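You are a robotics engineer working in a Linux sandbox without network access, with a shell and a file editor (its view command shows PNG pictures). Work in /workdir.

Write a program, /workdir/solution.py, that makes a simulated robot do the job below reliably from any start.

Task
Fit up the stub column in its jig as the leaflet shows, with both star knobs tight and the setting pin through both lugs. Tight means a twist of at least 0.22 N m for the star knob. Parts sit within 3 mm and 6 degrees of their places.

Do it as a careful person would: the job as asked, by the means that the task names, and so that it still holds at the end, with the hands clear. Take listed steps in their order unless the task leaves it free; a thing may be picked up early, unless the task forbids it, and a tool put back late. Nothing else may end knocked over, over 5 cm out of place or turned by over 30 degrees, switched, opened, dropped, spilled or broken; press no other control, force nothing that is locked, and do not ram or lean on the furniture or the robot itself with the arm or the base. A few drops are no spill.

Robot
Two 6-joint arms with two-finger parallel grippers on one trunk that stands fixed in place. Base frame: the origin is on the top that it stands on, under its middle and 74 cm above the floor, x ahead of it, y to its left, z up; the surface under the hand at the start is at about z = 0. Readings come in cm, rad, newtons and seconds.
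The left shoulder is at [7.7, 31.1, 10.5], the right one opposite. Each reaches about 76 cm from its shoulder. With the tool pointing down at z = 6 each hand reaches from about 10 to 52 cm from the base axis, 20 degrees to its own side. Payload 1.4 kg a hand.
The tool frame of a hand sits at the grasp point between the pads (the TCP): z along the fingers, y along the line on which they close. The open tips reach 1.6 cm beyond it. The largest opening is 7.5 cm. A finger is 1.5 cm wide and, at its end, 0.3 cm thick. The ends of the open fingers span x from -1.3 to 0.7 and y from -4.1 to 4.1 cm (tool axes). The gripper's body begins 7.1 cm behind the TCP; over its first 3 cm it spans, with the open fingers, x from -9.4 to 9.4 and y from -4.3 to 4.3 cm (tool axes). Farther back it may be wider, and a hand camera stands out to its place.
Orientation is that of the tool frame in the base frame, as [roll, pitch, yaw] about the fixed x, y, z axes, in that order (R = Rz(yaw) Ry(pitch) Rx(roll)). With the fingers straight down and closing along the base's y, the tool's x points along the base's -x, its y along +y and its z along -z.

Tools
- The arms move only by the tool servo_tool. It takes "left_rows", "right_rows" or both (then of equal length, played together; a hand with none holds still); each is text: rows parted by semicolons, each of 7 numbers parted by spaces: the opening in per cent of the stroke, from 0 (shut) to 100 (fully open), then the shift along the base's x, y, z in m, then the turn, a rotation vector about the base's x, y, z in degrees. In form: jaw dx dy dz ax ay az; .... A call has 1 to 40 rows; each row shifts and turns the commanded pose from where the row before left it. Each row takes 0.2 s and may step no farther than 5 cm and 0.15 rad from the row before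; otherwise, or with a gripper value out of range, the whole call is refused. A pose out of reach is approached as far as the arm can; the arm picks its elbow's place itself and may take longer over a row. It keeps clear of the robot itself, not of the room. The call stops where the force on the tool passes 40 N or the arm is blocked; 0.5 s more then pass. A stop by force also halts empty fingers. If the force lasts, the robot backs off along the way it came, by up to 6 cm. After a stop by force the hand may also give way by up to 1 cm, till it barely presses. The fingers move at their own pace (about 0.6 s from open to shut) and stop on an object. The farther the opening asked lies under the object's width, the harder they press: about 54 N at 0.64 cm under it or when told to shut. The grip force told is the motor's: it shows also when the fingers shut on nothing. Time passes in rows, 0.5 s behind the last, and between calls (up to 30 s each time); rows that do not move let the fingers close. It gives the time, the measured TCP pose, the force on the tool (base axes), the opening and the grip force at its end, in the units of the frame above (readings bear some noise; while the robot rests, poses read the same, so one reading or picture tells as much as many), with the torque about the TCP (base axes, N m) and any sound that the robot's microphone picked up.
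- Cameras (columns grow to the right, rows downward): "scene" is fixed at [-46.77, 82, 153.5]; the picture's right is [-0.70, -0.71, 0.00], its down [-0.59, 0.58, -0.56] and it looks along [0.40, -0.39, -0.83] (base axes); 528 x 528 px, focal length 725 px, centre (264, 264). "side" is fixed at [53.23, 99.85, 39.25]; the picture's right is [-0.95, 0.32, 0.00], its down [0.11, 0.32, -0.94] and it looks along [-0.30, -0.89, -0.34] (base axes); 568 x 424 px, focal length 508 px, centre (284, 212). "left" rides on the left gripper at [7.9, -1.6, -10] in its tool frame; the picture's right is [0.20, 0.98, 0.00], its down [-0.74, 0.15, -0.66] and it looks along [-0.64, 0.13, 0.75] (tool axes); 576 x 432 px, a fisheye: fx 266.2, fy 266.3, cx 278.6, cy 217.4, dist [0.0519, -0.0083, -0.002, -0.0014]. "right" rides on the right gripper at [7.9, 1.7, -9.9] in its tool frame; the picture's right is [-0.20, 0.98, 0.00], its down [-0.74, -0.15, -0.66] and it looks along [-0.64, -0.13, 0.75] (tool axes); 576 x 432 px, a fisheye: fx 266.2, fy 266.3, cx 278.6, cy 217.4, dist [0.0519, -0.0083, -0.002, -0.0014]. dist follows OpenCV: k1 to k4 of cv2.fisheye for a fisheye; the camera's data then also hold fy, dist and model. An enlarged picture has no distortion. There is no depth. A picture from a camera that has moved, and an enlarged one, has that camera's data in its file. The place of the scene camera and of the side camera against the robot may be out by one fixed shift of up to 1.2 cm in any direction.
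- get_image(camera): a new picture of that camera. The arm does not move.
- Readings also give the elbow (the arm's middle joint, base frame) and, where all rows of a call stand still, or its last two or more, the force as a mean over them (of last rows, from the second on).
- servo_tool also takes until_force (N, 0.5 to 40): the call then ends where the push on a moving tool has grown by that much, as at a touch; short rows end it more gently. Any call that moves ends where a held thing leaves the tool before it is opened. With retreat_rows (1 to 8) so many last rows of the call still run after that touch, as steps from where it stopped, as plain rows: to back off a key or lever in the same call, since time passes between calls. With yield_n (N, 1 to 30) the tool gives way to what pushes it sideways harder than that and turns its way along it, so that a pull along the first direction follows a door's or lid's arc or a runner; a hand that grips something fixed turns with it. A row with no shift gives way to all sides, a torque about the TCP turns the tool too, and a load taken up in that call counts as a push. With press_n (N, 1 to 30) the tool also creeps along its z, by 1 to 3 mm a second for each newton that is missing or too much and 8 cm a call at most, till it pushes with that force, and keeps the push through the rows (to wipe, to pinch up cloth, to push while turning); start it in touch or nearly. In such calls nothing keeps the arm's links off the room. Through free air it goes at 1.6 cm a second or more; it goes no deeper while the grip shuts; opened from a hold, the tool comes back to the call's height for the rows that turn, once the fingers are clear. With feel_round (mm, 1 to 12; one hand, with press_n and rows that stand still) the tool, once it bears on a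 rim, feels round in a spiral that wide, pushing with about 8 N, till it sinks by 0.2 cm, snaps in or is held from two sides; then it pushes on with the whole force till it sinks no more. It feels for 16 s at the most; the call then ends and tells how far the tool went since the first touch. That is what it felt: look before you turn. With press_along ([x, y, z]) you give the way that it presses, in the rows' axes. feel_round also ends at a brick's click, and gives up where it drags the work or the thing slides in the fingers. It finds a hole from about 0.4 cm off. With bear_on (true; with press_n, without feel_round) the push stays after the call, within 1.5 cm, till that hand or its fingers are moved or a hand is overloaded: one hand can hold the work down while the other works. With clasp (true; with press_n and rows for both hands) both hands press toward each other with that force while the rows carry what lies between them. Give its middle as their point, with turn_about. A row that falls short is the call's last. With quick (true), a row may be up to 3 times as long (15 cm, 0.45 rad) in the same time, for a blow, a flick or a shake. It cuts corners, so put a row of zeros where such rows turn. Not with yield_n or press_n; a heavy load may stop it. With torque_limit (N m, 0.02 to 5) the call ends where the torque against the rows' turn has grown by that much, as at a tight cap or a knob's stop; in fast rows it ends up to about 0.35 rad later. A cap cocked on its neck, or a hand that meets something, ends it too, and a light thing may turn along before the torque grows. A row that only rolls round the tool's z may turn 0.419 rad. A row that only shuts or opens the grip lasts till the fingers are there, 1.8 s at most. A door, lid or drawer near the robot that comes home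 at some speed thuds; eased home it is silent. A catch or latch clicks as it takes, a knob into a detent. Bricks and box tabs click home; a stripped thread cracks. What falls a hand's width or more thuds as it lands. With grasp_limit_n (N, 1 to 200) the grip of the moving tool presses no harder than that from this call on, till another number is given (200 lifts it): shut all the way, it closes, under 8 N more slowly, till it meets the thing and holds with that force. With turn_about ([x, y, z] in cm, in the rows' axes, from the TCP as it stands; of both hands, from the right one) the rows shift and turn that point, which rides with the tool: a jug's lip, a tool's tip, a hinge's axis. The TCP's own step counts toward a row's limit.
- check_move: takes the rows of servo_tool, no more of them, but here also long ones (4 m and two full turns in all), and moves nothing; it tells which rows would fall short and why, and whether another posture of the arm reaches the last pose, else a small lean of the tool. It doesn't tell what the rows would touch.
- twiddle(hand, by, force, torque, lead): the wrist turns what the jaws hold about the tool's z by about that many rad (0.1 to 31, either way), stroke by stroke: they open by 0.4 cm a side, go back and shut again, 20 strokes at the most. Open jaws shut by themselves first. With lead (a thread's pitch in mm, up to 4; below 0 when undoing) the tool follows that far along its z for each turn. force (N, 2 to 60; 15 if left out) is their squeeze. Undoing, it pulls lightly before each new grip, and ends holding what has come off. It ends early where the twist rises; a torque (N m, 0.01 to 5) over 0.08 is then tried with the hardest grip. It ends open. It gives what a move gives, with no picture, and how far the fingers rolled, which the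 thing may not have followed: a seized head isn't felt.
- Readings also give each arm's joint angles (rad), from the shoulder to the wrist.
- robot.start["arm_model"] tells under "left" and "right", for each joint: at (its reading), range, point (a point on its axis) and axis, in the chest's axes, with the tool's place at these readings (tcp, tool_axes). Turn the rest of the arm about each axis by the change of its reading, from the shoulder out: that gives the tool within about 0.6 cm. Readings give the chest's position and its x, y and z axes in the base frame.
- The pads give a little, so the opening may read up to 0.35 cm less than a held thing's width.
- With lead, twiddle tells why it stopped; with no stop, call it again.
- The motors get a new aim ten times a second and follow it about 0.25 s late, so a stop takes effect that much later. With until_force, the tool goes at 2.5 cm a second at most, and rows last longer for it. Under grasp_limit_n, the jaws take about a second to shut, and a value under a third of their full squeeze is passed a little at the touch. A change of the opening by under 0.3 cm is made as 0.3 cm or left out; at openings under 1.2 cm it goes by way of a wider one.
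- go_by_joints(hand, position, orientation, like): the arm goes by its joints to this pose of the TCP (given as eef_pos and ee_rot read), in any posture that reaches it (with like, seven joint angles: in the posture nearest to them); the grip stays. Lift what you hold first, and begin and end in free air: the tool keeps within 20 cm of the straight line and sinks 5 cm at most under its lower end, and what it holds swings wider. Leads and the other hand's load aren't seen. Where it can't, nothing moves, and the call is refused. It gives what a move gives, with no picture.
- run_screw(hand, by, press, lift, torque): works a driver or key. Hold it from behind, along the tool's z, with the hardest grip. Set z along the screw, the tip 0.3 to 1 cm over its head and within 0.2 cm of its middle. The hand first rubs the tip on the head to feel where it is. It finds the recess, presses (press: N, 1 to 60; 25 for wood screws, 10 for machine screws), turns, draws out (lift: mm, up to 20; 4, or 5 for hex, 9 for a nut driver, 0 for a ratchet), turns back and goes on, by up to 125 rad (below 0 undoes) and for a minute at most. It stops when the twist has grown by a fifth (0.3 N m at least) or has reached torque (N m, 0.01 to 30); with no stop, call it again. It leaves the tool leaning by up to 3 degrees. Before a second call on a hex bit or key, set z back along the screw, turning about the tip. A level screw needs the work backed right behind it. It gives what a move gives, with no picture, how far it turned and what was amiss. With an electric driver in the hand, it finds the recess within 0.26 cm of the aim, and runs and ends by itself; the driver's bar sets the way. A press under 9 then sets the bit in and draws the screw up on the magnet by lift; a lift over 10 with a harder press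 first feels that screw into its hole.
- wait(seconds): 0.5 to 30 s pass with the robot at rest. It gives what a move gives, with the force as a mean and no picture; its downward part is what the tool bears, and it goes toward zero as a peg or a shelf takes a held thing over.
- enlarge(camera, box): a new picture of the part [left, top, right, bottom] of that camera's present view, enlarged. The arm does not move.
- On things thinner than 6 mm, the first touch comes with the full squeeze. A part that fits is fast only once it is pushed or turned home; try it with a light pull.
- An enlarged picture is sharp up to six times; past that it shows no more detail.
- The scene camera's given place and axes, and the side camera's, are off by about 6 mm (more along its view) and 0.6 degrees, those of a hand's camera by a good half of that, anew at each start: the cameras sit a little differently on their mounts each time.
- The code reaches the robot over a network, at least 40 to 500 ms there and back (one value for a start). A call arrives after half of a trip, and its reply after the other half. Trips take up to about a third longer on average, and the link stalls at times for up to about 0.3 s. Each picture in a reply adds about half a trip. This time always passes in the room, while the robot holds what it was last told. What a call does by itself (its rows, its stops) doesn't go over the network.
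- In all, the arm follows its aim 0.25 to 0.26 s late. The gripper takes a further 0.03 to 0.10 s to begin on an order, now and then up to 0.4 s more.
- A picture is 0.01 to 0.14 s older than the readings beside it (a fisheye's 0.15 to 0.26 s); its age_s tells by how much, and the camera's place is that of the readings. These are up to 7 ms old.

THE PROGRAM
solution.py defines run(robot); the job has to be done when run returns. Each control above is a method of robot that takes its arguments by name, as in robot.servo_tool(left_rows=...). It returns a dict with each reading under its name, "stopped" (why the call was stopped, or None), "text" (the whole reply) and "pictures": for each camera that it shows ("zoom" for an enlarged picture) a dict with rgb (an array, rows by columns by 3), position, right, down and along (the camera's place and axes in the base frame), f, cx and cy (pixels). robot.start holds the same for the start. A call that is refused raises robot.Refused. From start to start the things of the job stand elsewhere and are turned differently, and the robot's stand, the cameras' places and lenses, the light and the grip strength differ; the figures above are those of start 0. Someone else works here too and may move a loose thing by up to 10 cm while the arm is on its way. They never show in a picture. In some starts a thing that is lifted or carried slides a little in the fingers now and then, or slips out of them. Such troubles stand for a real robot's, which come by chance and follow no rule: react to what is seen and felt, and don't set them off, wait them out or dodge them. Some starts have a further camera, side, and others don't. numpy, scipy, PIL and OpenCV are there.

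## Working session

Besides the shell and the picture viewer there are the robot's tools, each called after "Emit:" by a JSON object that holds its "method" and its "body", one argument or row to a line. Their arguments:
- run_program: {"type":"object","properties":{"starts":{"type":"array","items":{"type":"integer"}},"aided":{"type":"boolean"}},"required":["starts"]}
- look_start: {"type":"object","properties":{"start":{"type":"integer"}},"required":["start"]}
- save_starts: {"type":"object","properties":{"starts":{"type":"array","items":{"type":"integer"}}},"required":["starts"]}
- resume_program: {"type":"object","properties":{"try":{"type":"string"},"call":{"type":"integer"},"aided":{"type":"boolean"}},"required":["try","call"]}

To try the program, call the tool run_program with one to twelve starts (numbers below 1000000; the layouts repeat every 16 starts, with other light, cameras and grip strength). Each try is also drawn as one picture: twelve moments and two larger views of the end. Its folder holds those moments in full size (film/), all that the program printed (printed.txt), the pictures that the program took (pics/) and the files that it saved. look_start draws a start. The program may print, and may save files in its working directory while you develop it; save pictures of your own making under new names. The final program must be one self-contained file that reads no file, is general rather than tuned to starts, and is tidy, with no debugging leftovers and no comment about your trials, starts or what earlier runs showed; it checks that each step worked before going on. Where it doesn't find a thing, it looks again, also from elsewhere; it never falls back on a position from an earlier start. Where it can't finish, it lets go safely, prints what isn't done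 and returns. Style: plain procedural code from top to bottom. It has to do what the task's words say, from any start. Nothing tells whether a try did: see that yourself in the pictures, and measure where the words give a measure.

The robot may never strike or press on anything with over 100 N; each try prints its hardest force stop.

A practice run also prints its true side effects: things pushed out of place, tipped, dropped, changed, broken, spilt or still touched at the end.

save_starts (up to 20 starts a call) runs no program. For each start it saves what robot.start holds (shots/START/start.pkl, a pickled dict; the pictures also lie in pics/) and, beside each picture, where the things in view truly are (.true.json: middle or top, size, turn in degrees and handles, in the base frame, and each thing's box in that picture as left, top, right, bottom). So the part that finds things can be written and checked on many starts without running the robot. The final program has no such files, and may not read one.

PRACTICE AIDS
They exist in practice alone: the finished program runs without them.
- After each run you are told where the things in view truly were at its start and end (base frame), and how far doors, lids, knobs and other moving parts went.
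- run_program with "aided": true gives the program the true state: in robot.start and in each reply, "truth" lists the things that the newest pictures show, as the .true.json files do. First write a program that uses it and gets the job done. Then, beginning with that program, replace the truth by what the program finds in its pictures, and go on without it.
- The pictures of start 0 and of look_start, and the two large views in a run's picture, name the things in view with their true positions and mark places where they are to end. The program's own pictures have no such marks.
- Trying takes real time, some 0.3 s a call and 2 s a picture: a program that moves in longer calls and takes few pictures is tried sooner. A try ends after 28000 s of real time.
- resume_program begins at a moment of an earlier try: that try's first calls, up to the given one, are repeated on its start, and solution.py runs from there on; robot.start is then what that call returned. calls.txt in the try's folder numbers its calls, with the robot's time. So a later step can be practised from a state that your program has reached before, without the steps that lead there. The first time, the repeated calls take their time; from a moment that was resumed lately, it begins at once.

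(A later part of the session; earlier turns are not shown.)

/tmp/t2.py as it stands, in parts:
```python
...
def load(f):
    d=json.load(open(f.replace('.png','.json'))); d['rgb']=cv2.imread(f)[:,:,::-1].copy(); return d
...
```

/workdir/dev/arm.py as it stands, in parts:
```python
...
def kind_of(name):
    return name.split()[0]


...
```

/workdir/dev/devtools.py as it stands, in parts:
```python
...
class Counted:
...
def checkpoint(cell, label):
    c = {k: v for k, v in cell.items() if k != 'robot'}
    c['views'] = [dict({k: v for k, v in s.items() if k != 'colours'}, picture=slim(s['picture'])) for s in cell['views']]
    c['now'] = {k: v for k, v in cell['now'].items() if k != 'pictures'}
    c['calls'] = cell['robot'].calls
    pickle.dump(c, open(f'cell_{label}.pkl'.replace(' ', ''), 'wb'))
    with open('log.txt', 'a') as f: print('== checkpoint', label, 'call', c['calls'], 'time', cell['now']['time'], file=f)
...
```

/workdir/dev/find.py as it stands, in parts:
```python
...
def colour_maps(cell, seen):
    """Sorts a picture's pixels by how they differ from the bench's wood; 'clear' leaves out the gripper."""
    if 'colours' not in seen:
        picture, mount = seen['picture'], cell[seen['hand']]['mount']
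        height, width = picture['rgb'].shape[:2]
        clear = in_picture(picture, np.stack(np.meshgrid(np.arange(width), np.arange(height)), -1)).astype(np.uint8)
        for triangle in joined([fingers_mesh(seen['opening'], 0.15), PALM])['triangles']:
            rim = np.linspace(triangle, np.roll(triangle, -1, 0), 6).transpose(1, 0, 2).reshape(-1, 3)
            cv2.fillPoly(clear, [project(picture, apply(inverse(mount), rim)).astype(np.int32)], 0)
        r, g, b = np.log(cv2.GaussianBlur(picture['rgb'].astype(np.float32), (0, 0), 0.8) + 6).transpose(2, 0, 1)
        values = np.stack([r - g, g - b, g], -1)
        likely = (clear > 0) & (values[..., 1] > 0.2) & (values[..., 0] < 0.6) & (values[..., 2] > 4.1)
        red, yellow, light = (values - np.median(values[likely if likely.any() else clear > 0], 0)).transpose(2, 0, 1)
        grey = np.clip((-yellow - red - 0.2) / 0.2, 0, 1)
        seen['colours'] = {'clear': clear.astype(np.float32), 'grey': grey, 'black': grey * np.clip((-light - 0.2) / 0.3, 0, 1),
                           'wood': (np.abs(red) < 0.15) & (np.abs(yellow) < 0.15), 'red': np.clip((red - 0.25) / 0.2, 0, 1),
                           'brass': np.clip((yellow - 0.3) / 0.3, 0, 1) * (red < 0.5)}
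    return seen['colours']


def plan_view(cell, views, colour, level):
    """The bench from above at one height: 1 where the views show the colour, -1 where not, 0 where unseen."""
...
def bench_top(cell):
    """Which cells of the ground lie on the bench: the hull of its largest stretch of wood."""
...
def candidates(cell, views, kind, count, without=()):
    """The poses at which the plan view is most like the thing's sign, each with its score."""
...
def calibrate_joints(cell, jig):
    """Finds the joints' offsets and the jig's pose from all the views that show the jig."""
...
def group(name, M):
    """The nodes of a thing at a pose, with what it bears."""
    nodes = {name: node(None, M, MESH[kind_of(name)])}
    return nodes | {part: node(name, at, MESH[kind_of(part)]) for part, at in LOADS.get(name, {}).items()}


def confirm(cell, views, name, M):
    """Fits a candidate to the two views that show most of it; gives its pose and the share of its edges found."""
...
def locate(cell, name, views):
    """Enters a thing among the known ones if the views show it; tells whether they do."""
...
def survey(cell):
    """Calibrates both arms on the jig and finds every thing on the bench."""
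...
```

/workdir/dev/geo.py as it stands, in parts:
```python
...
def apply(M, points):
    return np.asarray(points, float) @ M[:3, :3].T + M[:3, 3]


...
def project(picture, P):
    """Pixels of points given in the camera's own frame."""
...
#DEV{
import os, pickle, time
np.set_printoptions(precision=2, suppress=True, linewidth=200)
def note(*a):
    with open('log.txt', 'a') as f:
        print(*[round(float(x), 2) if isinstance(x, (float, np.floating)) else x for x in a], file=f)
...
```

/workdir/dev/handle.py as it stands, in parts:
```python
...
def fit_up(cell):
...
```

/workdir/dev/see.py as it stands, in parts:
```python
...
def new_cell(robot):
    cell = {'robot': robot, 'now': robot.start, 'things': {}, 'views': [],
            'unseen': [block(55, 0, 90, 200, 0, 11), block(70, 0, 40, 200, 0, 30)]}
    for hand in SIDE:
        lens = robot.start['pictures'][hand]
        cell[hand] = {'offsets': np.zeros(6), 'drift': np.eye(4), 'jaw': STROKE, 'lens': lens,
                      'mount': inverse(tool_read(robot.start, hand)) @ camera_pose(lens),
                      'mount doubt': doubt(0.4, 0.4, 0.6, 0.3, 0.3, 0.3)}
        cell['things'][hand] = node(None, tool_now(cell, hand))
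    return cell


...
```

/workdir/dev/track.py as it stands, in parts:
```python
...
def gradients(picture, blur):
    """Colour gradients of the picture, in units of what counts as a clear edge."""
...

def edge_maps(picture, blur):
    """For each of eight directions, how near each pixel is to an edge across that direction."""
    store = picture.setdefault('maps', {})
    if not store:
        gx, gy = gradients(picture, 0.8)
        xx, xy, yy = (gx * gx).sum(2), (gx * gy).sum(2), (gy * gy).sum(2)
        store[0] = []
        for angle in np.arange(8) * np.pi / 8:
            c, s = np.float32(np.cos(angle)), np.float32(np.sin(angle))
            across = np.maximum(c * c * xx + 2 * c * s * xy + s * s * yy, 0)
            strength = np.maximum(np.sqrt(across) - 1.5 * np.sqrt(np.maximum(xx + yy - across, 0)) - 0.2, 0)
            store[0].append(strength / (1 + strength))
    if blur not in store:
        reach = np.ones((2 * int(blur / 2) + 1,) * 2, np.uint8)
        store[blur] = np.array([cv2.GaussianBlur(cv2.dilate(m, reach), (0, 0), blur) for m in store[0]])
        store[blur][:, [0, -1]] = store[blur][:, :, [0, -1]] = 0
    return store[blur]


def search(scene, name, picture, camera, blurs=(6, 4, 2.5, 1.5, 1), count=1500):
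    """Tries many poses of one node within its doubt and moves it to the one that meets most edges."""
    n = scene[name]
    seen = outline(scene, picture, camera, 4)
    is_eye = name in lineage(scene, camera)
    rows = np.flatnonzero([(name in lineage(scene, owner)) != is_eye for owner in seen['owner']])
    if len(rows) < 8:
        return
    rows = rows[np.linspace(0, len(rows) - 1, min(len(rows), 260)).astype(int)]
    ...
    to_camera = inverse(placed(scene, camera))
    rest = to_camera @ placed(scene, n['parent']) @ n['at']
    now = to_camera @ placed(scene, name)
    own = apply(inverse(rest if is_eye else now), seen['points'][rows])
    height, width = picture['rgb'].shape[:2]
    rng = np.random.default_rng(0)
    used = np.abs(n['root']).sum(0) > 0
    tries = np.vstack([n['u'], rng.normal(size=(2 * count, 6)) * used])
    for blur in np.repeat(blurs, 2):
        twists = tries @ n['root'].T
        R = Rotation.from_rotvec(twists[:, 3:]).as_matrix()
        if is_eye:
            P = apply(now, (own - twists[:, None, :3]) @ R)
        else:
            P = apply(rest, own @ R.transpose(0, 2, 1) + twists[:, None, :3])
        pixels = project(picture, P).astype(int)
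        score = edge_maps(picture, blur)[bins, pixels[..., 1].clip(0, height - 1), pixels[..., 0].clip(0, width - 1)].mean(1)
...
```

View /tmp/a.png

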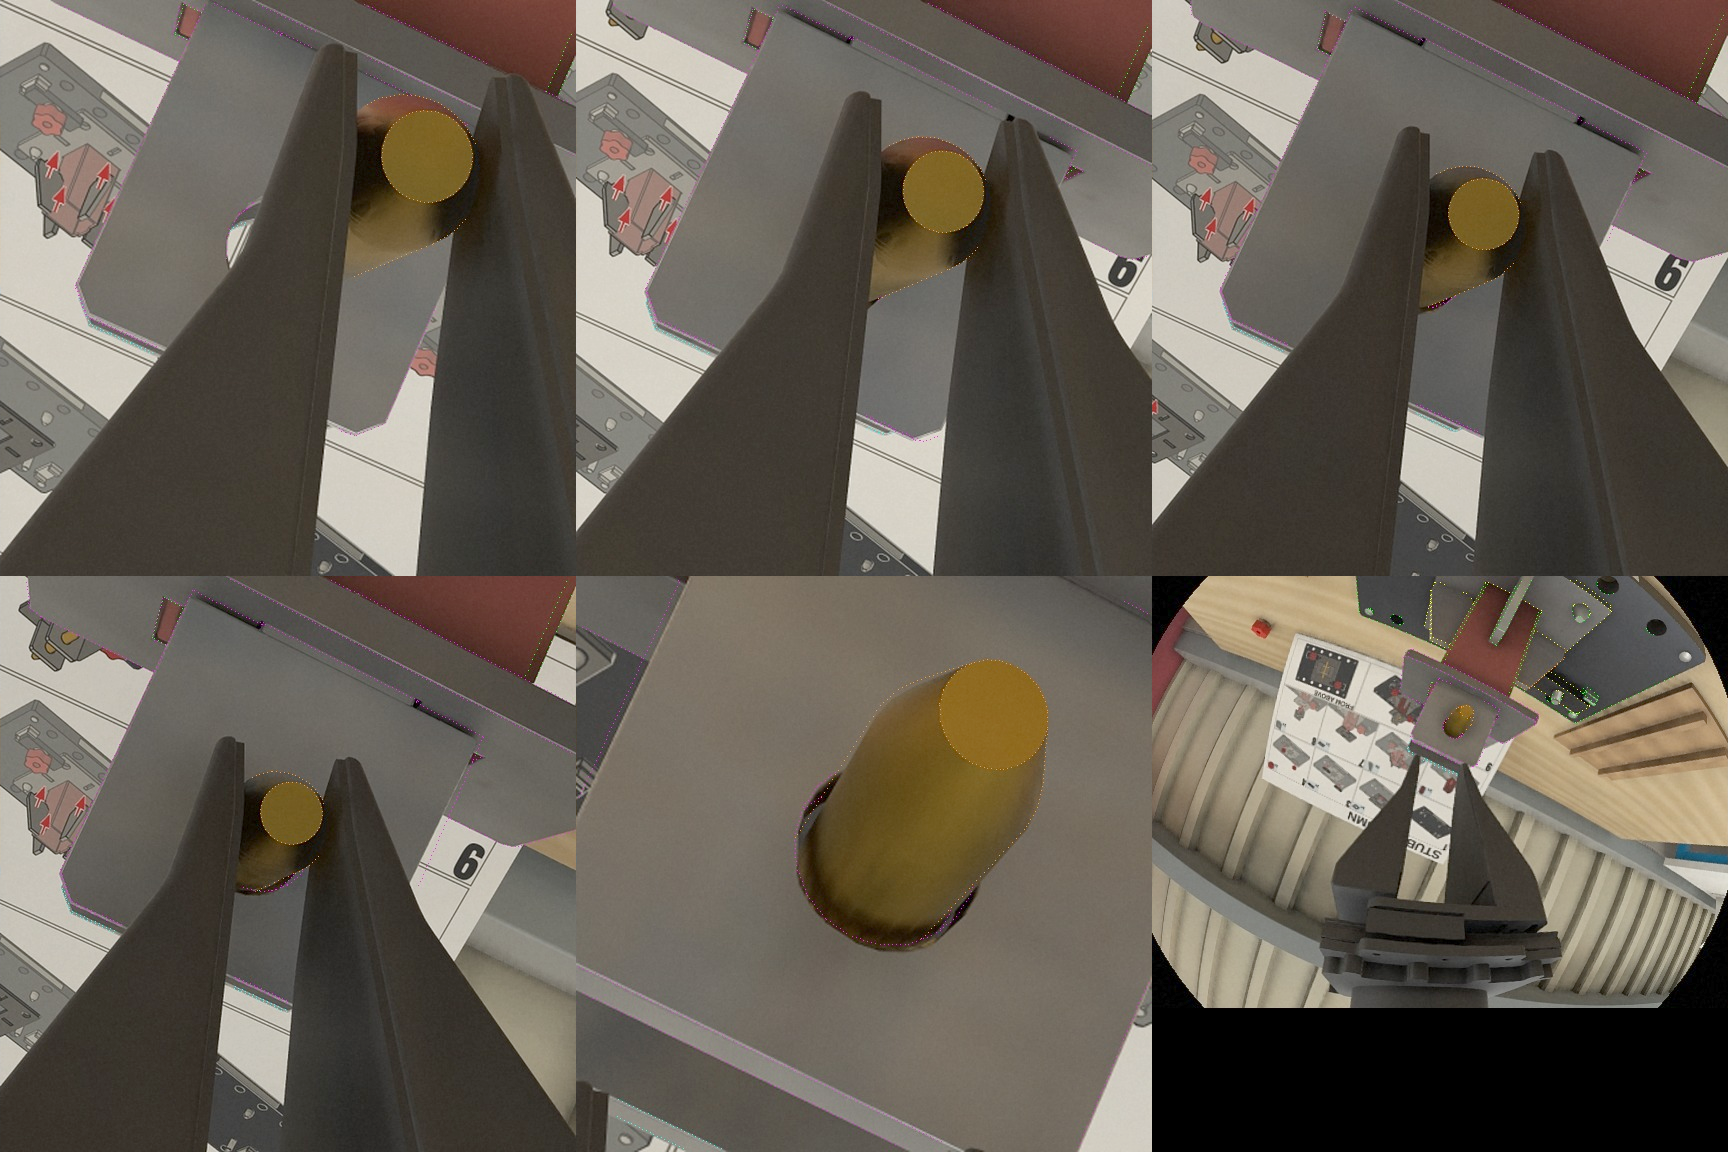

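```bash
cd /workdir
sed -i "s/cell = {'robot': robot, 'now': robot.start, 'things': {}, 'views': \[\],/cell = {'robot': robot, 'now': robot.start, 'things': {}, 'views': [], 'done': {},/" dev/see.py
cat > solution.py <<'E'
import sys; sys.path.insert(0,'/workdir/dev')
from handle import *
from devtools import *
import traceback
def run(robot):
    cell=new_cell(Counted(robot))
    try:
        survey(cell)
        checkpoint(cell,'survey')
        fit_up(cell)
    except Exception as e:
        note(traceback.format_exc()); checkpoint(cell,'fail'); print('FAIL',repr(e))
E
```

```text
(no output)
```

Emit:
{"method": "run_program", "body": {
  "starts": [99,100,101,110]
}}

```text
start 99: the simulator could not run this start; take another

start 100: the simulator could not run this start; take another

start 101: the simulator could not run this start; take another

start 110: the simulator could not run this start; take another
```

```bash
cd /workdir; ls -t runs | head -8; free -m; df -h /workdir /tmp | cat; ps aux --sort=-rss | head -5 | cut -c1-160; cat solution.py; python -c "import solution; print('imports ok')"
```

```text
026_start100
026_start110
026_start101
026_start99
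025_start8
024_start8
023_start8
022_start8
               total        used        free      shared  buff/cache   available
Mem:            3984         245        3831          13          63        3739
Swap:              0           0           0
Filesystem      Size  Used Avail Use% Mounted on
/dev/vda        252G  2.8G   79G   4% /
/dev/vda        252G  2.8G   79G   4% /
USER       PID %CPU %MEM    VSZ   RSS TTY      STAT START   TIME COMMAND
root         1  0.3  0.3  65428 13168 ?        S<Ll 16:16   0:33 /process_api --firecracker-init --addr 0.0.0.0:2024 --max-ws-buffer-size 32768 --block-local-co
agent     4338  0.0  0.1   7112  4236 ?        R    18:53   0:00 ps aux --sort=-rss
agent     4340  0.0  0.0   7696  3416 ?        S    18:53   0:00 cut -c1-160
import sys; sys.path.insert(0,'/workdir/dev')
from handle import *
from devtools import *
import traceback
def run(robot):
    cell=new_cell(Counted(robot))
    try:
        survey(cell)
        checkpoint(cell,'survey')
        fit_up(cell)
    except Exception as e:
        note(traceback.format_exc()); checkpoint(cell,'fail'); print('FAIL',repr(e))
imports ok
```

```bash
cd /workdir; for d in runs/026_*; do echo "== $d"; ls -la --time-style=full-iso $d | awk '{print $5,$7,$9}' | tr '\n' ';' | cut -c1-700; echo; grep -v "moved\|^look\|miss\|shut\|lined" $d/log.txt | tail -12 | cut -c1-150; cat $d/printed.txt 2>/dev/null | tail -3; done
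```

```text
== runs/026_start100
  ;4096 18:35:54.857814418 .;4096 18:35:44.945814000 ..;4096 18:36:42.997106555 .link;650 18:37:00.041817167 log.txt;4096 18:36:40.591987254 pics;0 18:35:45.040562211 printed.txt;354 18:35:44.753978186 solution.py;

jig view left 0.79 251.0
jig view left 0.75 332.0
jig view left 0.77 354.0
jig view left 0.77 364.0
jig view right 0.81 376.0
jig view right 0.77 362.0
jig view right 0.79 338.0
jig view right 0.78 325.0
jig view right 0.79 250.0
jig view right 0.74 178.0
offsets [ 0.83 -0.29  0.68  3.68 -0.78 -0.12  1.27 -0.11  0.14  1.33 -0.03  3.08] rms 0.92
locate rest [(0.45, array([28.07, 29.69])), (0.25, array([17.86, 28.67])), (0.21, array([22.59, 34.42]))]
== runs/026_start101
  ;4096 18:35:53.509814361 .;4096 18:35:44.945814000 ..;4096 18:36:40.346276349 .link;767 18:37:01.057817210 log.txt;4096 18:36:38.237007230 pics;0 18:35:44.835757775 printed.txt;354 18:35:44.500398105 solution.py;

jig view left 0.78 304.0
jig view left 0.79 155.0
jig view left 0.78 230.0
jig view right 0.74 350.0
jig view right 0.67 298.0
jig view right 0.72 344.0
jig view right 0.72 290.0
jig view right 0.7 195.0
offsets [ 1.02 -0.63 -0.01 -0.61  1.29  1.95  1.12  0.36 -1.44 -3.69  0.6   2.06] rms 0.84
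locate rest [(0.43, array([23.46, 42.53]))]
locate holder [(0.36, array([ 35.61, -16.48]))]
locate leaflet [(0.67, array([55.72, 15.28])), (0.6, array([55.71, 15.57])), (0.45, array([55.66, 14.38]))]
== runs/026_start110
  ;4096 18:35:54.337814396 .;4096 18:35:44.945814000 ..;4096 18:36:40.793816355 .link;718 18:37:00.925817204 log.txt;4096 18:36:38.585313609 pics;0 18:35:45.236279351 printed.txt;354 18:35:44.950798317 solution.py;

jig view left 0.78 345.0
jig view left 0.78 351.0
jig view left 0.62 87.0
jig view left 0.72 191.0
jig view right 0.76 360.0
jig view right 0.72 382.0
jig view right 0.78 367.0
jig view right 0.71 326.0
jig view right 0.74 239.0
offsets [-1.66 -0.73 -0.34 -4.71 -1.46 -1.49 -2.68  1.2  -1.28  2.72 -0.8  -3.91] rms 1.4
locate rest [(0.43, array([31.62, 40.28])), (0.19, array([25.19, 36.4 ])), (0.18, array([27.45, 46.55]))]
locate holder [(0.36, array([ 33.97, -18.07]))]
== runs/026_start99
  ;4096 18:35:49.581814195 .;4096 18:35:44.945814000 ..;4096 18:36:43.817816483 .link;647 18:36:59.849817159 log.txt;4096 18:36:41.592316970 pics;0 18:35:41.319356539 printed.txt;354 18:35:41.026193180 solution.py;

jig view left 0.78 249.0
jig view left 0.77 472.0
jig view left 0.77 362.0
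jig view left 0.78 342.0
jig view left 0.74 245.0
jig view left 0.73 253.0
jig view right 0.82 344.0
jig view right 0.7 390.0
jig view right 0.78 405.0
jig view right 0.83 356.0
offsets [ 1.14 -0.3  -0.53 -0.31 -0.61  1.25  0.69  0.35 -0.4  -2.52  0.63  4.87] rms 1.23
locate rest [(0.44, array([39.87, 53.48])), (0.22, array([34.45, 58.65])), (0.22, array([29.15, 53.32]))]
```

```bash
cd /tmp; dmesg 2>&1 | tail -5 | cut -c1-200; cat > /tmp/t.py <<'E'
import sys; sys.path.insert(0,'/workdir/dev')
from handle import *
import resource
cell=pickle.load(open('/workdir/runs/024_start8/cell_lug1.pkl','rb'))
for n in list(cell['things']):
    if n not in SIDE: del cell['things'][n]
for v in cell['views']: v.pop('on jig',None)
t=time.process_time()
cell['bench']=bench_top(cell); jig,score=candidates(cell,cell['views'],'jig',1)[0]
jig,counts=calibrate_joints(cell,jig); cell['things'].update(group('jig',jig))
print(len(cell['views']),resource.getrusage(0).ru_maxrss//1024,'MB',time.process_time()-t)
for n in ['rest', 'holder', 'leaflet', 'post', 'strap 1', 'strap 2', 'knob 1', 'knob 2']: locate(cell,n,cell['views'])
print(resource.getrusage(0).ru_maxrss//1024,'MB',time.process_time()-t)
E
python /tmp/t.py
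```

```text
bash: line 125: dmesg: command not found
18 967 MB 8.289633102
1138 MB 15.125265226
```

```bash
cd /workdir
python - <<'E'
p='/workdir/dev/track.py'; s=open(p).read()
a=s.index("def edge_maps"); b=s.index("def search")
s=s[:a]+'''def edge_maps(picture, blur):
    """For each of eight directions, how near each pixel is to an edge across that direction, from 0 to 255."""
    if 'maps' not in picture:
        gx, gy = gradients(picture, 0.8)
        xx, xy, yy = (gx * gx).sum(2), (gx * gy).sum(2), (gy * gy).sum(2)
        picture['maps'] = []
        for angle in np.arange(8) * np.pi / 8:
            c, s = np.float32(np.cos(angle)), np.float32(np.sin(angle))
            across = np.maximum(c * c * xx + 2 * c * s * xy + s * s * yy, 0)
            strength = np.maximum(np.sqrt(across) - 1.5 * np.sqrt(np.maximum(xx + yy - across, 0)) - 0.2, 0)
            picture['maps'].append((255 * strength / (1 + strength)).astype(np.uint8))
    reach = np.ones((2 * int(blur / 2) + 1,) * 2, np.uint8)
    maps = np.array([cv2.GaussianBlur(cv2.dilate(m, reach), (0, 0), blur) for m in picture['maps']])
    maps[:, [0, -1]] = maps[:, :, [0, -1]] = 0
    return maps


'''+s[b:]
a=s.index("    for blur in np.repeat(blurs, 2):")
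s=s[:a]+'''    for blur in blurs:
        maps = edge_maps(picture, blur)
        for _ in range(2):
            twists = tries @ n['root'].T
            R = Rotation.from_rotvec(twists[:, 3:]).as_matrix()
            if is_eye:
                P = apply(now, (own - twists[:, None, :3]) @ R)
            else:
                P = apply(rest, own @ R.transpose(0, 2, 1) + twists[:, None, :3])
            pixels = project(picture, P).astype(int)
            score = maps[bins, pixels[..., 1].clip(0, height - 1), pixels[..., 0].clip(0, width - 1)].mean(1) / 255
            order = np.argsort(0.002 * (tries ** 2).sum(1) - score)
            best = tries[order[:max(count // 25, 12)]]
            first, second, third = (best[rng.integers(len(best), size=count)] for _ in range(3))
            tries = np.vstack([best, first + rng.uniform(0.1, 0.7, (count, 1)) * (second - third)])
    n['u'] = best[0]
'''
open(p,'w').write(s)
p='/workdir/dev/find.py'; s=open(p).read()
s=s.replace("""        seen['colours'] = {'clear': clear.astype(np.float32), 'grey': grey, 'black': grey * np.clip((-light - 0.2) / 0.3, 0, 1),
                           'wood': (np.abs(red) < 0.15) & (np.abs(yellow) < 0.15), 'red': np.clip((red - 0.25) / 0.2, 0, 1),
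                           'brass': np.clip((yellow - 0.3) / 0.3, 0, 1) * (red < 0.5)}
""","""        maps = {'clear': clear, 'grey': grey, 'black': grey * np.clip((-light - 0.2) / 0.3, 0, 1),
                'wood': (np.abs(red) < 0.15) & (np.abs(yellow) < 0.15), 'red': np.clip((red - 0.25) / 0.2, 0, 1),
                'brass': np.clip((yellow - 0.3) / 0.3, 0, 1) * (red < 0.5)}
        seen['colours'] = {colour: shown.astype(np.float16) for colour, shown in maps.items()}
""")
open(p,'w').write(s)
p='/workdir/dev/geo.py'; s=open(p).read()
s=s.replace("import os, pickle, time\n","import os, pickle, time\ncv2.setNumThreads(1)\n")
open(p,'w').write(s)
E
sed -i '1i import os; os.environ["OPENBLAS_NUM_THREADS"]="1"' solution.py
cd /tmp; OPENBLAS_NUM_THREADS=1 python /tmp/t.py; tail -8 /tmp/log.txt
```

```text
18 357 MB 6.137376631
433 MB 13.889079841000001
locate rest [(0.44, array([38.32, 39.14])), (0.19, array([33.45, 44.82])), (0.21, array([27.6 , 40.17]))]
locate holder [(0.35, array([ 26.01, -15.34]))]
locate leaflet [(0.62, array([51.5 ,  4.52])), (0.52, array([51.87,  2.87])), (0.53, array([51.53,  4.85]))]
locate post []
locate strap 1 [(0.49, array([44.7 , 54.66]))]
locate strap 2 []
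locate knob 1 [(0.57, array([ 52.99, -24.77])), (0.6, array([45.99,  3.96]))]
locate knob 2 [(0.57, array([ 52.99, -24.77]))]
```

```bash
cd /tmp; grep locate /workdir/runs/009_start8/log.txt | cut -c1-150; cat >> /tmp/t.py <<'E'
for n in ('post','strap 2'):
    for M,score in candidates(cell,cell['views'],kind_of(n),3):
        M2,e=confirm(cell,cell['views'],n,M); print(n,M[:2,3],round(score,2),M2[:2,3],round(e,2))
ims=[(np.clip(plan_view(cell,cell['views'],c,l)*.5+.5,0,1)*255).astype(np.uint8).T[::-1,::-1] for c,l in (('wood',0),('red',5),('black',.8))]+[(cell['bench']*255).T[::-1,::-1]]
cv2.imwrite('/tmp/a.png',np.vstack([np.hstack(ims[:2]),np.hstack(ims[2:])]))
E
OPENBLAS_NUM_THREADS=1 python /tmp/t.py
```

```text
locate rest [(0.47, array([38.33, 39.13])), (0.22, array([33.46, 44.84])), (0.23, array([27.61, 40.17]))]
locate holder [(0.37, array([ 25.91, -15.43]))]
locate leaflet [(0.61, array([51.49,  4.51])), (0.51, array([51.85,  2.85])), (0.38, array([51.48,  5.06]))]
locate post [(0.3, array([13.74, 47.81]))]
locate strap 1 [(0.64, array([22.99, 61.99])), (0.56, array([44.66, 54.73]))]
locate strap 2 [(0.56, array([44.66, 54.73]))]
locate knob 1 [(0.66, array([45.88,  4.05])), (0.4, array([ 52.93, -25.17]))]
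locate knob 2 [(0.4, array([ 52.93, -25.17]))]
18 357 MB 5.989224751999999
433 MB 13.442037647000001
post [14.  47.4] 0.31 [13.89 47.58] 0.77
post [46.   3.8] 0.21 [47.82  3.54] 0.19
post [  8.  -53.4] 0.2 [  7.47 -52.65] 0.05
strap 2 [ -1.6 -42.2] 0.51 [ -3.24 -42.91] 0.24
strap 2 [  7.6 -51.8] 0.34 [  7.6 -51.8] 0.0
strap 2 [ -1.2 -45.8] 0.33 [ -1.46 -43.65] 0.27
```

View /tmp/a.png

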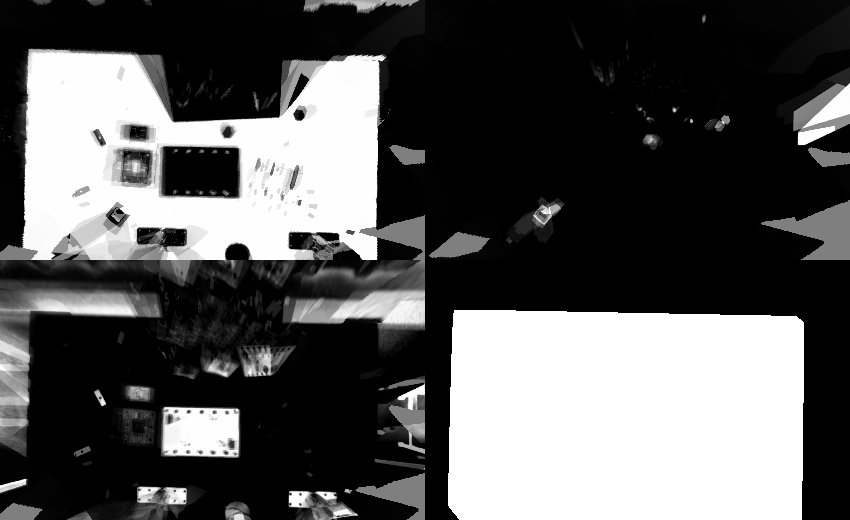

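Emit:
{"method": "run_program", "body": {
  "starts": [99,100,101,110,105,111]
}}

```text
start 99: the program ran to its end; ended at 211 s after 87 calls; force stops 0; side effects: none; picture: runs/027_start99/film.png
truly, at the start (base frame, cm): sole plate middle [34.5, 53.1, 2.3], turned -90.0 degrees; slotted head plate middle [47.5, 53.1, 2.3], turned -90.0 degrees; square post middle [46.9, 72.7, 5.3], turned -36.0 degrees; stiffener gusset middle [15.4, -0.5, 4.7], turned -159.0 degrees; stiffener gusset middle [17.2, -5.2, 4.7], turned -159.0 degrees; stiffener gusset middle [19.0, -9.8, 4.7], turned -159.0 degrees; stiffener gusset middle [20.8, -14.5, 4.7], turned -159.0 degrees; fork lug middle [23.2, 2.6, 3.9], turned -159.0 degrees; fork lug middle [25.0, -2.1, 3.9], turned -159.0 degrees; setting pin middle [27.9, -9.6, 3.4], turned -69.0 degrees; clamp strap middle [48.6, 36.0, 0.5], turned 29.0 degrees; clamp strap middle [21.4, 64.4, 0.5], turned 6.0 degrees; star knob middle [37.5, 7.1, 1.2], turned 161.0 degrees; star knob middle [50.0, 4.8, 1.2], turned 136.0 degrees; stub column leaflet middle [66.1, 28.7, 13.3], turned -91.0 degrees; plate rest middle [39.7, 53.1, 1.0], turned -90.0 degrees
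truly, at the end (base frame, cm): sole plate middle [32.0, 25.0, 2.3], turned -180.0 degrees; slotted head plate middle [47.5, 53.2, 2.3], turned -90.0 degrees; square post middle [46.9, 72.7, 5.3], turned -36.0 degrees; stiffener gusset middle [15.4, -0.5, 4.7], turned -159.0 degrees; stiffener gusset middle [17.2, -5.2, 4.7], turned -159.0 degrees; stiffener gusset middle [19.0, -9.8, 4.7], turned -159.0 degrees; stiffener gusset middle [20.8, -14.5, 4.7], turned -159.0 degrees; fork lug middle [23.2, 2.6, 3.9], turned -159.0 degrees; fork lug middle [25.0, -2.1, 3.9], turned -159.0 degrees; setting pin middle [27.9, -9.6, 3.4], turned -69.0 degrees; clamp strap middle [48.6, 36.0, 0.5], turned 29.0 degrees; clamp strap middle [21.4, 64.4, 0.5], turned 6.0 degrees; star knob middle [37.5, 7.1, 1.2], turned 161.0 degrees; star knob middle [50.0, 4.8, 1.2], turned 136.0 degrees; plate rest middle [39.7, 53.1, 1.0], turned -90.0 degrees; gusset holder middle [22.0, -6.0, 1.6], turned -69.0 degrees
FAIL Trouble('the strap 1 is not where it was')

start 100: the program ran to its end; ended at 1887 s after 915 calls; force stops 0; side effects: none; picture: runs/027_start100/film.png
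truly, at the start (base frame, cm): sole plate middle [24.7, 29.1, 2.3], turned -85.0 degrees; slotted head plate middle [37.6, 30.1, 2.3], turned -85.0 degrees; square post middle [29.1, 43.9, 5.3], turned -44.0 degrees; stiffener gusset middle [29.5, -18.4, 4.7], turned -172.0 degrees; stiffener gusset middle [30.3, -23.3, 4.7], turned -172.0 degrees; stiffener gusset middle [31.0, -28.2, 4.7], turned -172.0 degrees; stiffener gusset middle [31.7, -33.2, 4.7], turned -172.0 degrees; fork lug middle [37.9, -17.1, 3.9], turned -172.0 degrees; fork lug middle [38.6, -22.1, 3.9], turned -172.0 degrees; setting pin middle [39.8, -30.0, 3.4], turned -82.0 degrees; clamp strap middle [50.4, 47.0, 0.5], turned -68.0 degrees; clamp strap middle [12.1, 48.4, 0.5], turned -131.0 degrees; star knob middle [40.8, 3.8, 1.2], turned -150.0 degrees; star knob middle [20.8, -23.2, 1.2], turned 69.0 degrees; gusset holder middle [34.8, -25.2, 1.6], turned -82.0 degrees; plate rest middle [29.9, 29.5, 1.0], turned -85.0 degrees
truly, at the end (base frame, cm): sole plate middle [27.0, 5.0, 2.3], turned -90.0 degrees; slotted head plate middle [27.1, 5.0, 12.3], turned -90.0 degrees; square post middle [27.0, 5.0, 7.3], turned -90.0 degrees; stiffener gusset middle [27.0, 0.5, 5.3], turned -90.0 degrees; stiffener gusset middle [27.0, 9.5, 5.3], turned 91.0 degrees; stiffener gusset middle [31.4, 5.0, 5.3], turned 0.0 degrees; stiffener gusset middle [22.5, 5.0, 5.3], turned 180.0 degrees; fork lug middle [25.4, 5.0, 14.5], turned -90.0 degrees; fork lug middle [28.7, 5.0, 14.5], turned -90.0 degrees; setting pin middle [39.8, -30.0, 3.4], turned -82.0 degrees; clamp strap middle [31.6, 13.9, 3.1], turned 90.0 degrees; clamp strap middle [22.4, -4.0, 3.1], turned 90.0 degrees; star knob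 middle [31.5, 14.0, 4.8], turned 159.0 degrees; star knob middle [22.5, -4.0, 4.8], turned 100.0 degrees; plate rest middle [29.9, 29.5, 1.0], turned -85.0 degrees; stub column leaflet middle [58.2, 11.7, 13.3], turned -90.0 degrees
FAIL Trouble('no hand can bring the pin to its place')

start 101: the program ran to its end; ended at 323 s after 196 calls; force stops 0; side effects: col knob0 is still touched; picture: runs/027_start101/film.png
truly, at the start (base frame, cm): sole plate middle [18.2, 41.6, 2.3], turned -85.0 degrees; slotted head plate middle [31.2, 42.7, 2.3], turned -85.0 degrees; square post middle [45.0, 20.8, 5.3], turned -70.0 degrees; stiffener gusset middle [29.7, -9.3, 4.7], turned 179.0 degrees; stiffener gusset middle [29.6, -14.2, 4.7], turned 179.0 degrees; stiffener gusset middle [29.5, -19.2, 4.7], turned 179.0 degrees; stiffener gusset middle [29.4, -24.2, 4.7], turned 179.0 degrees; fork lug middle [38.2, -9.4, 3.9], turned 179.0 degrees; fork lug middle [38.0, -14.4, 3.9], turned 179.0 degrees; setting pin middle [37.9, -22.4, 3.4], turned -91.0 degrees; clamp strap middle [47.2, 37.3, 0.5], turned 76.0 degrees; clamp strap middle [54.9, 45.5, 0.5], turned 70.0 degrees; star knob middle [19.7, -15.2, 1.2], turned -88.0 degrees; star knob middle [46.0, -10.9, 1.2], turned 132.0 degrees; gusset holder middle [33.7, -16.8, 1.6], turned -91.0 degrees; plate rest middle [23.4, 42.1, 1.0], turned -85.0 degrees
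truly, at the end (base frame, cm): sole plate middle [32.0, 15.0, 2.3], turned 180.0 degrees; slotted head plate middle [31.2, 42.7, 2.3], turned -85.0 degrees; square post middle [45.0, 20.8, 5.3], turned -70.0 degrees; stiffener gusset middle [29.7, -9.2, 4.7], turned 179.0 degrees; stiffener gusset middle [29.7, -12.9, 4.6], turned 179.0 degrees; stiffener gusset middle [29.5, -19.2, 4.7], turned 179.0 degrees; stiffener gusset middle [29.4, -24.2, 4.7], turned 179.0 degrees; fork lug middle [38.2, -9.4, 3.9], turned 179.0 degrees; fork lug middle [38.1, -14.4, 3.9], turned 179.0 degrees; setting pin middle [37.9, -22.4, 3.4], turned -91.0 degrees; clamp strap middle [36.4, 24.0, 3.1], turned -91.0 degrees; clamp strap middle [27.4, 6.0, 3.1], turned -90.0 degrees; star knob middle [17.4, -12.3, 1.5], turned -86.0 degrees; star knob middle [46.0, -10.9, 1.2], turned 132.0 degrees; gusset holder middle [33.8, -16.8, 1.6], turned -91.0 degrees
FAIL Trouble('the knob 1 was not lifted')

start 110: the program ran to its end; ended at 281 s after 169 calls; force stops 0; side effects: none; picture: runs/027_start110/film.png
truly, at the start (base frame, cm): sole plate middle [23.6, 42.4, 2.3], turned -100.0 degrees; slotted head plate middle [36.4, 40.1, 2.3], turned -100.0 degrees; square post middle [54.7, 53.7, 5.3], turned -72.0 degrees; stiffener gusset middle [28.2, -10.6, 4.7], turned -167.0 degrees; stiffener gusset middle [29.3, -15.5, 4.7], turned -167.0 degrees; stiffener gusset middle [30.4, -20.4, 4.7], turned -167.0 degrees; stiffener gusset middle [31.5, -25.3, 4.7], turned -167.0 degrees; fork lug middle [36.5, -8.8, 3.9], turned -167.0 degrees; fork lug middle [37.5, -13.7, 3.9], turned -167.0 degrees; setting pin middle [39.3, -21.5, 3.4], turned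 -77.0 degrees; clamp strap middle [7.9, 51.7, 0.5], turned -23.0 degrees; clamp strap middle [33.2, 59.6, 0.5], turned 2.0 degrees; star knob middle [49.2, 11.0, 1.2], turned -117.0 degrees; star knob middle [57.2, -13.2, 1.2], turned 175.0 degrees; gusset holder middle [33.9, -17.0, 1.6], turned -77.0 degrees; plate rest middle [28.8, 41.5, 1.0], turned -100.0 degrees
truly, at the end (base frame, cm): sole plate middle [32.0, 15.0, 2.3], turned -180.0 degrees; slotted head plate middle [36.4, 40.1, 2.3], turned -100.0 degrees; square post middle [54.7, 53.7, 5.3], turned -72.0 degrees; stiffener gusset middle [28.2, -10.6, 4.7], turned -167.0 degrees; stiffener gusset middle [29.3, -15.5, 4.7], turned -167.0 degrees; stiffener gusset middle [30.4, -20.4, 4.7], turned -167.0 degrees; stiffener gusset middle [31.5, -25.3, 4.7], turned -167.0 degrees; fork lug middle [36.5, -8.8, 3.9], turned -167.0 degrees; fork lug middle [37.5, -13.7, 3.9], turned -167.0 degrees; setting pin middle [39.3, -21.5, 3.4], turned -77.0 degrees; clamp strap middle [36.4, 24.0, 3.1], turned 90.0 degrees; clamp strap middle [27.4, 6.0, 3.1], turned -89.0 degrees; star knob middle [49.2, 11.0, 1.2], turned -117.0 degrees; star knob middle [57.2, -13.2, 1.2], turned 175.0 degrees; stub column leaflet middle [64.0, 13.7, 13.3], turned -92.0 degrees; gusset holder middle [33.9, -17.0, 1.6], turned -77.0 degrees
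FAIL Trouble('the knob 1 is not where it was')

start 105: the program ran to its end; ended at 1808 s after 979 calls; force stops 0; side effects: none; picture: runs/027_start105/film.png
truly, at the start (base frame, cm): sole plate middle [33.4, 41.2, 2.3], turned -82.0 degrees; slotted head plate middle [46.2, 43.1, 2.3], turned -82.0 degrees; square post middle [40.4, 64.0, 5.3], turned -56.0 degrees; stiffener gusset middle [24.9, -6.9, 4.7], turned 164.0 degrees; stiffener gusset middle [23.5, -11.7, 4.7], turned 164.0 degrees; stiffener gusset middle [22.2, -16.5, 4.7], turned 164.0 degrees; stiffener gusset middle [20.8, -21.3, 4.7], turned 164.0 degrees; fork lug middle [33.0, -9.1, 3.9], turned 164.0 degrees; fork lug middle [31.7, -14.0, 3.9], turned 164.0 degrees; setting pin middle [29.5, -21.7, 3.4], turned -106.0 degrees; clamp strap middle [30.2, 60.3, 0.5], turned 87.0 degrees; clamp strap middle [10.6, 50.4, 0.5], turned -157.0 degrees; star knob middle [17.5, 2.8, 1.2], turned 118.0 degrees; star knob middle [51.1, -18.7, 1.2], turned -126.0 degrees; plate rest middle [38.6, 42.0, 1.0], turned -82.0 degrees; gusset holder middle [26.9, -15.2, 1.6], turned -106.0 degrees
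truly, at the end (base frame, cm): sole plate middle [32.0, 15.0, 2.3], turned -180.0 degrees; slotted head plate middle [32.0, 15.0, 12.3], turned 90.0 degrees; square post middle [32.0, 15.0, 7.3], turned -90.0 degrees; stiffener gusset middle [36.5, 15.0, 5.3], turned 1.0 degrees; stiffener gusset middle [32.0, 19.5, 5.3], turned 91.0 degrees; stiffener gusset middle [27.5, 15.0, 5.3], turned -179.0 degrees; stiffener gusset middle [32.0, 10.6, 5.3], turned -90.0 degrees; fork lug middle [30.4, 15.1, 14.5], turned -90.0 degrees; fork lug middle [34.0, 15.1, 14.5], turned -90.0 degrees; setting pin middle [32.5, 15.1, 15.2], turned -90.0 degrees; clamp strap middle [27.4, 6.1, 3.1], turned -90.0 degrees; clamp strap middle [36.4, 23.9, 3.1], turned 90.0 degrees; star knob middle [36.5, 24.0, 4.8], turned -139.0 degrees; star knob middle [27.5, 6.0, 4.8], turned -138.0 degrees; gusset holder middle [26.9, -15.2, 1.6], turned -106.0 degrees; plate rest middle [38.6, 42.0, 1.0], turned -82.0 degrees

start 111: the program ran to its end; ended at 189 s after 84 calls; force stops 0; side effects: none; picture: runs/027_start111/film.png
truly, at the start (base frame, cm): sole plate middle [26.5, 39.7, 2.3], turned -90.0 degrees; slotted head plate middle [39.5, 39.6, 2.3], turned -90.0 degrees; square post middle [56.7, 53.1, 5.3], turned -98.0 degrees; stiffener gusset middle [38.3, -7.2, 4.7], turned 150.0 degrees; stiffener gusset middle [35.8, -11.6, 4.7], turned 150.0 degrees; stiffener gusset middle [33.3, -15.9, 4.7], turned 150.0 degrees; stiffener gusset middle [30.8, -20.2, 4.7], turned 150.0 degrees; fork lug middle [45.6, -11.5, 3.9], turned 150.0 degrees; fork lug middle [43.1, -15.8, 3.9], turned 150.0 degrees; setting pin middle [39.1, -22.7, 3.4], turned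 -120.0 degrees; clamp strap middle [11.1, 48.0, 0.5], turned -112.0 degrees; clamp strap middle [33.1, 64.7, 0.5], turned -115.0 degrees; star knob middle [45.3, 11.6, 1.2], turned 75.0 degrees; star knob middle [19.4, -14.6, 1.2], turned 102.0 degrees; plate rest middle [31.8, 39.7, 1.0], turned -90.0 degrees; gusset holder middle [38.1, -15.8, 1.6], turned -120.0 degrees
truly, at the end (base frame, cm): sole plate middle [32.0, 15.0, 2.3], turned 180.0 degrees; slotted head plate middle [39.5, 39.6, 2.3], turned -90.0 degrees; square post middle [56.7, 53.1, 5.3], turned -98.0 degrees; stiffener gusset middle [38.3, -7.2, 4.7], turned 150.0 degrees; stiffener gusset middle [35.8, -11.6, 4.7], turned 150.0 degrees; stiffener gusset middle [33.3, -15.9, 4.7], turned 150.0 degrees; stiffener gusset middle [30.8, -20.2, 4.7], turned 150.0 degrees; fork lug middle [45.6, -11.5, 3.9], turned 150.0 degrees; fork lug middle [43.1, -15.8, 3.9], turned 150.0 degrees; setting pin middle [39.1, -22.7, 3.4], turned -120.0 degrees; clamp strap middle [16.6, 56.0, 0.5], turned -107.0 degrees; clamp strap middle [33.1, 64.7, 0.5], turned -115.0 degrees; star knob middle [45.3, 11.6, 1.2], turned 75.0 degrees; star knob middle [19.4, -14.6, 1.2], turned 102.0 degrees; plate rest middle [31.8, 39.7, 1.0], turned -90.0 degrees; gusset holder middle [38.1, -15.8, 1.6], turned -120.0 degrees
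FAIL Trouble('the strap 2 is not where it was')
```

```bash
cd /workdir; cat > dev/G <<'E'
#!/bin/bash
# G run [n]: brief log
grep -v "moved\|^look\|  miss\|  shut\|lined\|jig view\|^mount\|checkpoint\|^  File\|^    \|^$" /workdir/runs/$1/log.txt | tail -${2:-200} | cut -c1-${3:-130}
E
chmod +x dev/G; for s in 99 110 101; do echo "=== $s"; grep "offsets\|locate" runs/027_start$s/log.txt | cut -c1-130; grep -v "^  File\|^    \|^$\|Trace" runs/027_start$s/log.txt | tail -$([ $s = 101 ] && echo 22 || echo 7) | cut -c1-150; done
```

```text
=== 99
offsets [ 1.01 -0.26 -0.54 -0.35 -0.57  1.22  0.64  0.29 -0.37 -2.48  0.58  4.76] rms 1.23
locate rest [(0.44, array([39.97, 53.4 ])), (0.22, array([34.45, 58.59])), (0.22, array([29.29, 53.36]))]
locate holder [(0.39, array([22.96, -6.12]))]
locate leaflet [(0.62, array([56.9 , 29.38])), (0.53, array([57.19, 29.98])), (0.54, array([56.22, 29.02]))]
locate post [(0.39, array([46.34, 72.96])), (0.26, array([45.87, 71.72]))]
locate strap 1 [(0.52, array([21.03, 64.8 ])), (0.5, array([48.98, 36.38]))]
locate strap 2 [(0.5, array([48.98, 36.38]))]
locate knob 1 [(0.6, array([38.58,  7.27])), (0.53, array([50.55,  5.24]))]
locate knob 2 [(0.53, array([50.55,  5.24]))]
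look 10 strap 1 str1=0.83/425 hand [ 0.09 -0.07 -0.58 -0.54  0.12 -0.04]
   moved strap 1 [0.24 0.01 0.   0.   0.   0.6 ]
  miss 1.86 0.89
look 11 strap 1 str1=0.30/440 hand [-0.02 -0.    0.22 -0.11  0.27 -0.  ]
  miss 3.62 0.4
arm.Trouble: the strap 1 is not where it was
== checkpoint fail call 87 time 210.1
=== 110
offsets [-1.57 -0.64 -0.37 -4.82 -1.4  -1.28 -2.75  1.26 -1.27  2.51 -0.84 -3.56] rms 1.34
locate rest [(0.44, array([31.65, 40.39])), (0.2, array([25.26, 36.46])), (0.19, array([27.47, 46.64]))]
locate holder [(0.35, array([ 34.19, -18.06]))]
locate leaflet [(0.56, array([55.8 , 12.34])), (0.28, array([56.85, 14.04])), (0.41, array([55.98, 12.02]))]
locate post [(0.38, array([57.79, 51.59]))]
locate strap 1 [(0.46, array([36.69, 58.61])), (0.34, array([11.12, 51.54]))]
locate strap 2 [(0.34, array([11.12, 51.54]))]
locate knob 1 [(0.59, array([50.75,  9.06])), (0.44, array([ 57.12, -15.73]))]
locate knob 2 [(0.44, array([ 57.12, -15.73]))]
DONE strap 1 t 274.4
== checkpoint strap 1 call 166 time 274.4
PICK knob 1 left lean 12 cost 4.63 t 274.4
look 30 knob 1 kno1=0.18/368 hand [-0.19 -0.1   1.56  0.47 -0.44  0.02]
  miss 2.61 0.37
arm.Trouble: the knob 1 is not where it was
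== checkpoint fail call 169 time 280.2
=== 101
offsets [ 0.89 -0.49 -0.1  -0.67  1.31  1.88  1.04  0.24 -1.24 -3.73  0.65  2.01] rms 0.8
locate rest [(0.44, array([23.53, 42.45])), (0.21, array([17.74, 47.12]))]
locate holder [(0.36, array([ 35.52, -16.48]))]
locate leaflet [(0.68, array([55.86, 15.22])), (0.47, array([55.61, 14.44])), (0.49, array([55.82, 15.52]))]
locate post [(0.44, array([45.65, 21.73]))]
locate strap 1 [(0.5, array([54.97, 46.5 ])), (0.5, array([47.6 , 38.31]))]
locate strap 2 [(0.5, array([54.97, 46.5 ]))]
locate knob 1 [(0.69, array([ 21.31, -15.1 ])), (0.64, array([47.48, -9.79]))]
locate knob 2 [(0.64, array([47.48, -9.79]))]
  seat seen [ 0.   -0.08 -0.01  0.27 -0.09 -0.33]
look 27 strap 2 jigg=0.68/474 str2=0.65/357 hand [ 0.03 -0.04 -0.01 -0.06 -0.09  0.14]
   moved strap 2 [ 0.09 -0.03  0.01  0.96 -2.14  0.22]
IN PLACE strap 2 0.65 [ 0.09 -0.03  0.01  0.96 -2.14  0.22]
DONE strap 2 t 283.0
== checkpoint strap 2 call 165 time 283.0
PICK knob 1 left lean 0 cost 3.06 t 283.0
look 28 knob 1 kno1=0.74/467 hand [ 0.06 -0.1  -0.61  0.71 -0.56 -0.08]
   moved knob 1 [ 0.02  0.27  0.    0.    0.   -1.11]
  miss 2.01 1.22
look 29 knob 1 kno1=0.73/492 hand [-0.08 -0.01  0.04  0.05 -0.05 -0.04]
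   moved knob 1 [ 0.12 -0.1   0.    0.    0.    0.19]
  miss 3.54 0.39
look 30 knob 1 kno1=0.75/528 hand [ 0.05 -0.04  0.22 -0.55 -0.41 -0.02]
   moved knob 1 [-0.05  0.12  0.    0.    0.    0.09]
  miss 1.0 2.13
  shut 3.29
look 31 knob 1 kno1=0.07/473 hand [ 0.05 -0.09  0.19  0.54  1.09 -0.14]
SLIP? 0.05 0.07
look 32 knob 1 kno1=0.05/492 hand [-0.    0.05  0.01 -0.23  0.4   0.16]
arm.Trouble: the knob 1 was not lifted
== checkpoint fail call 196 time 322.2
```

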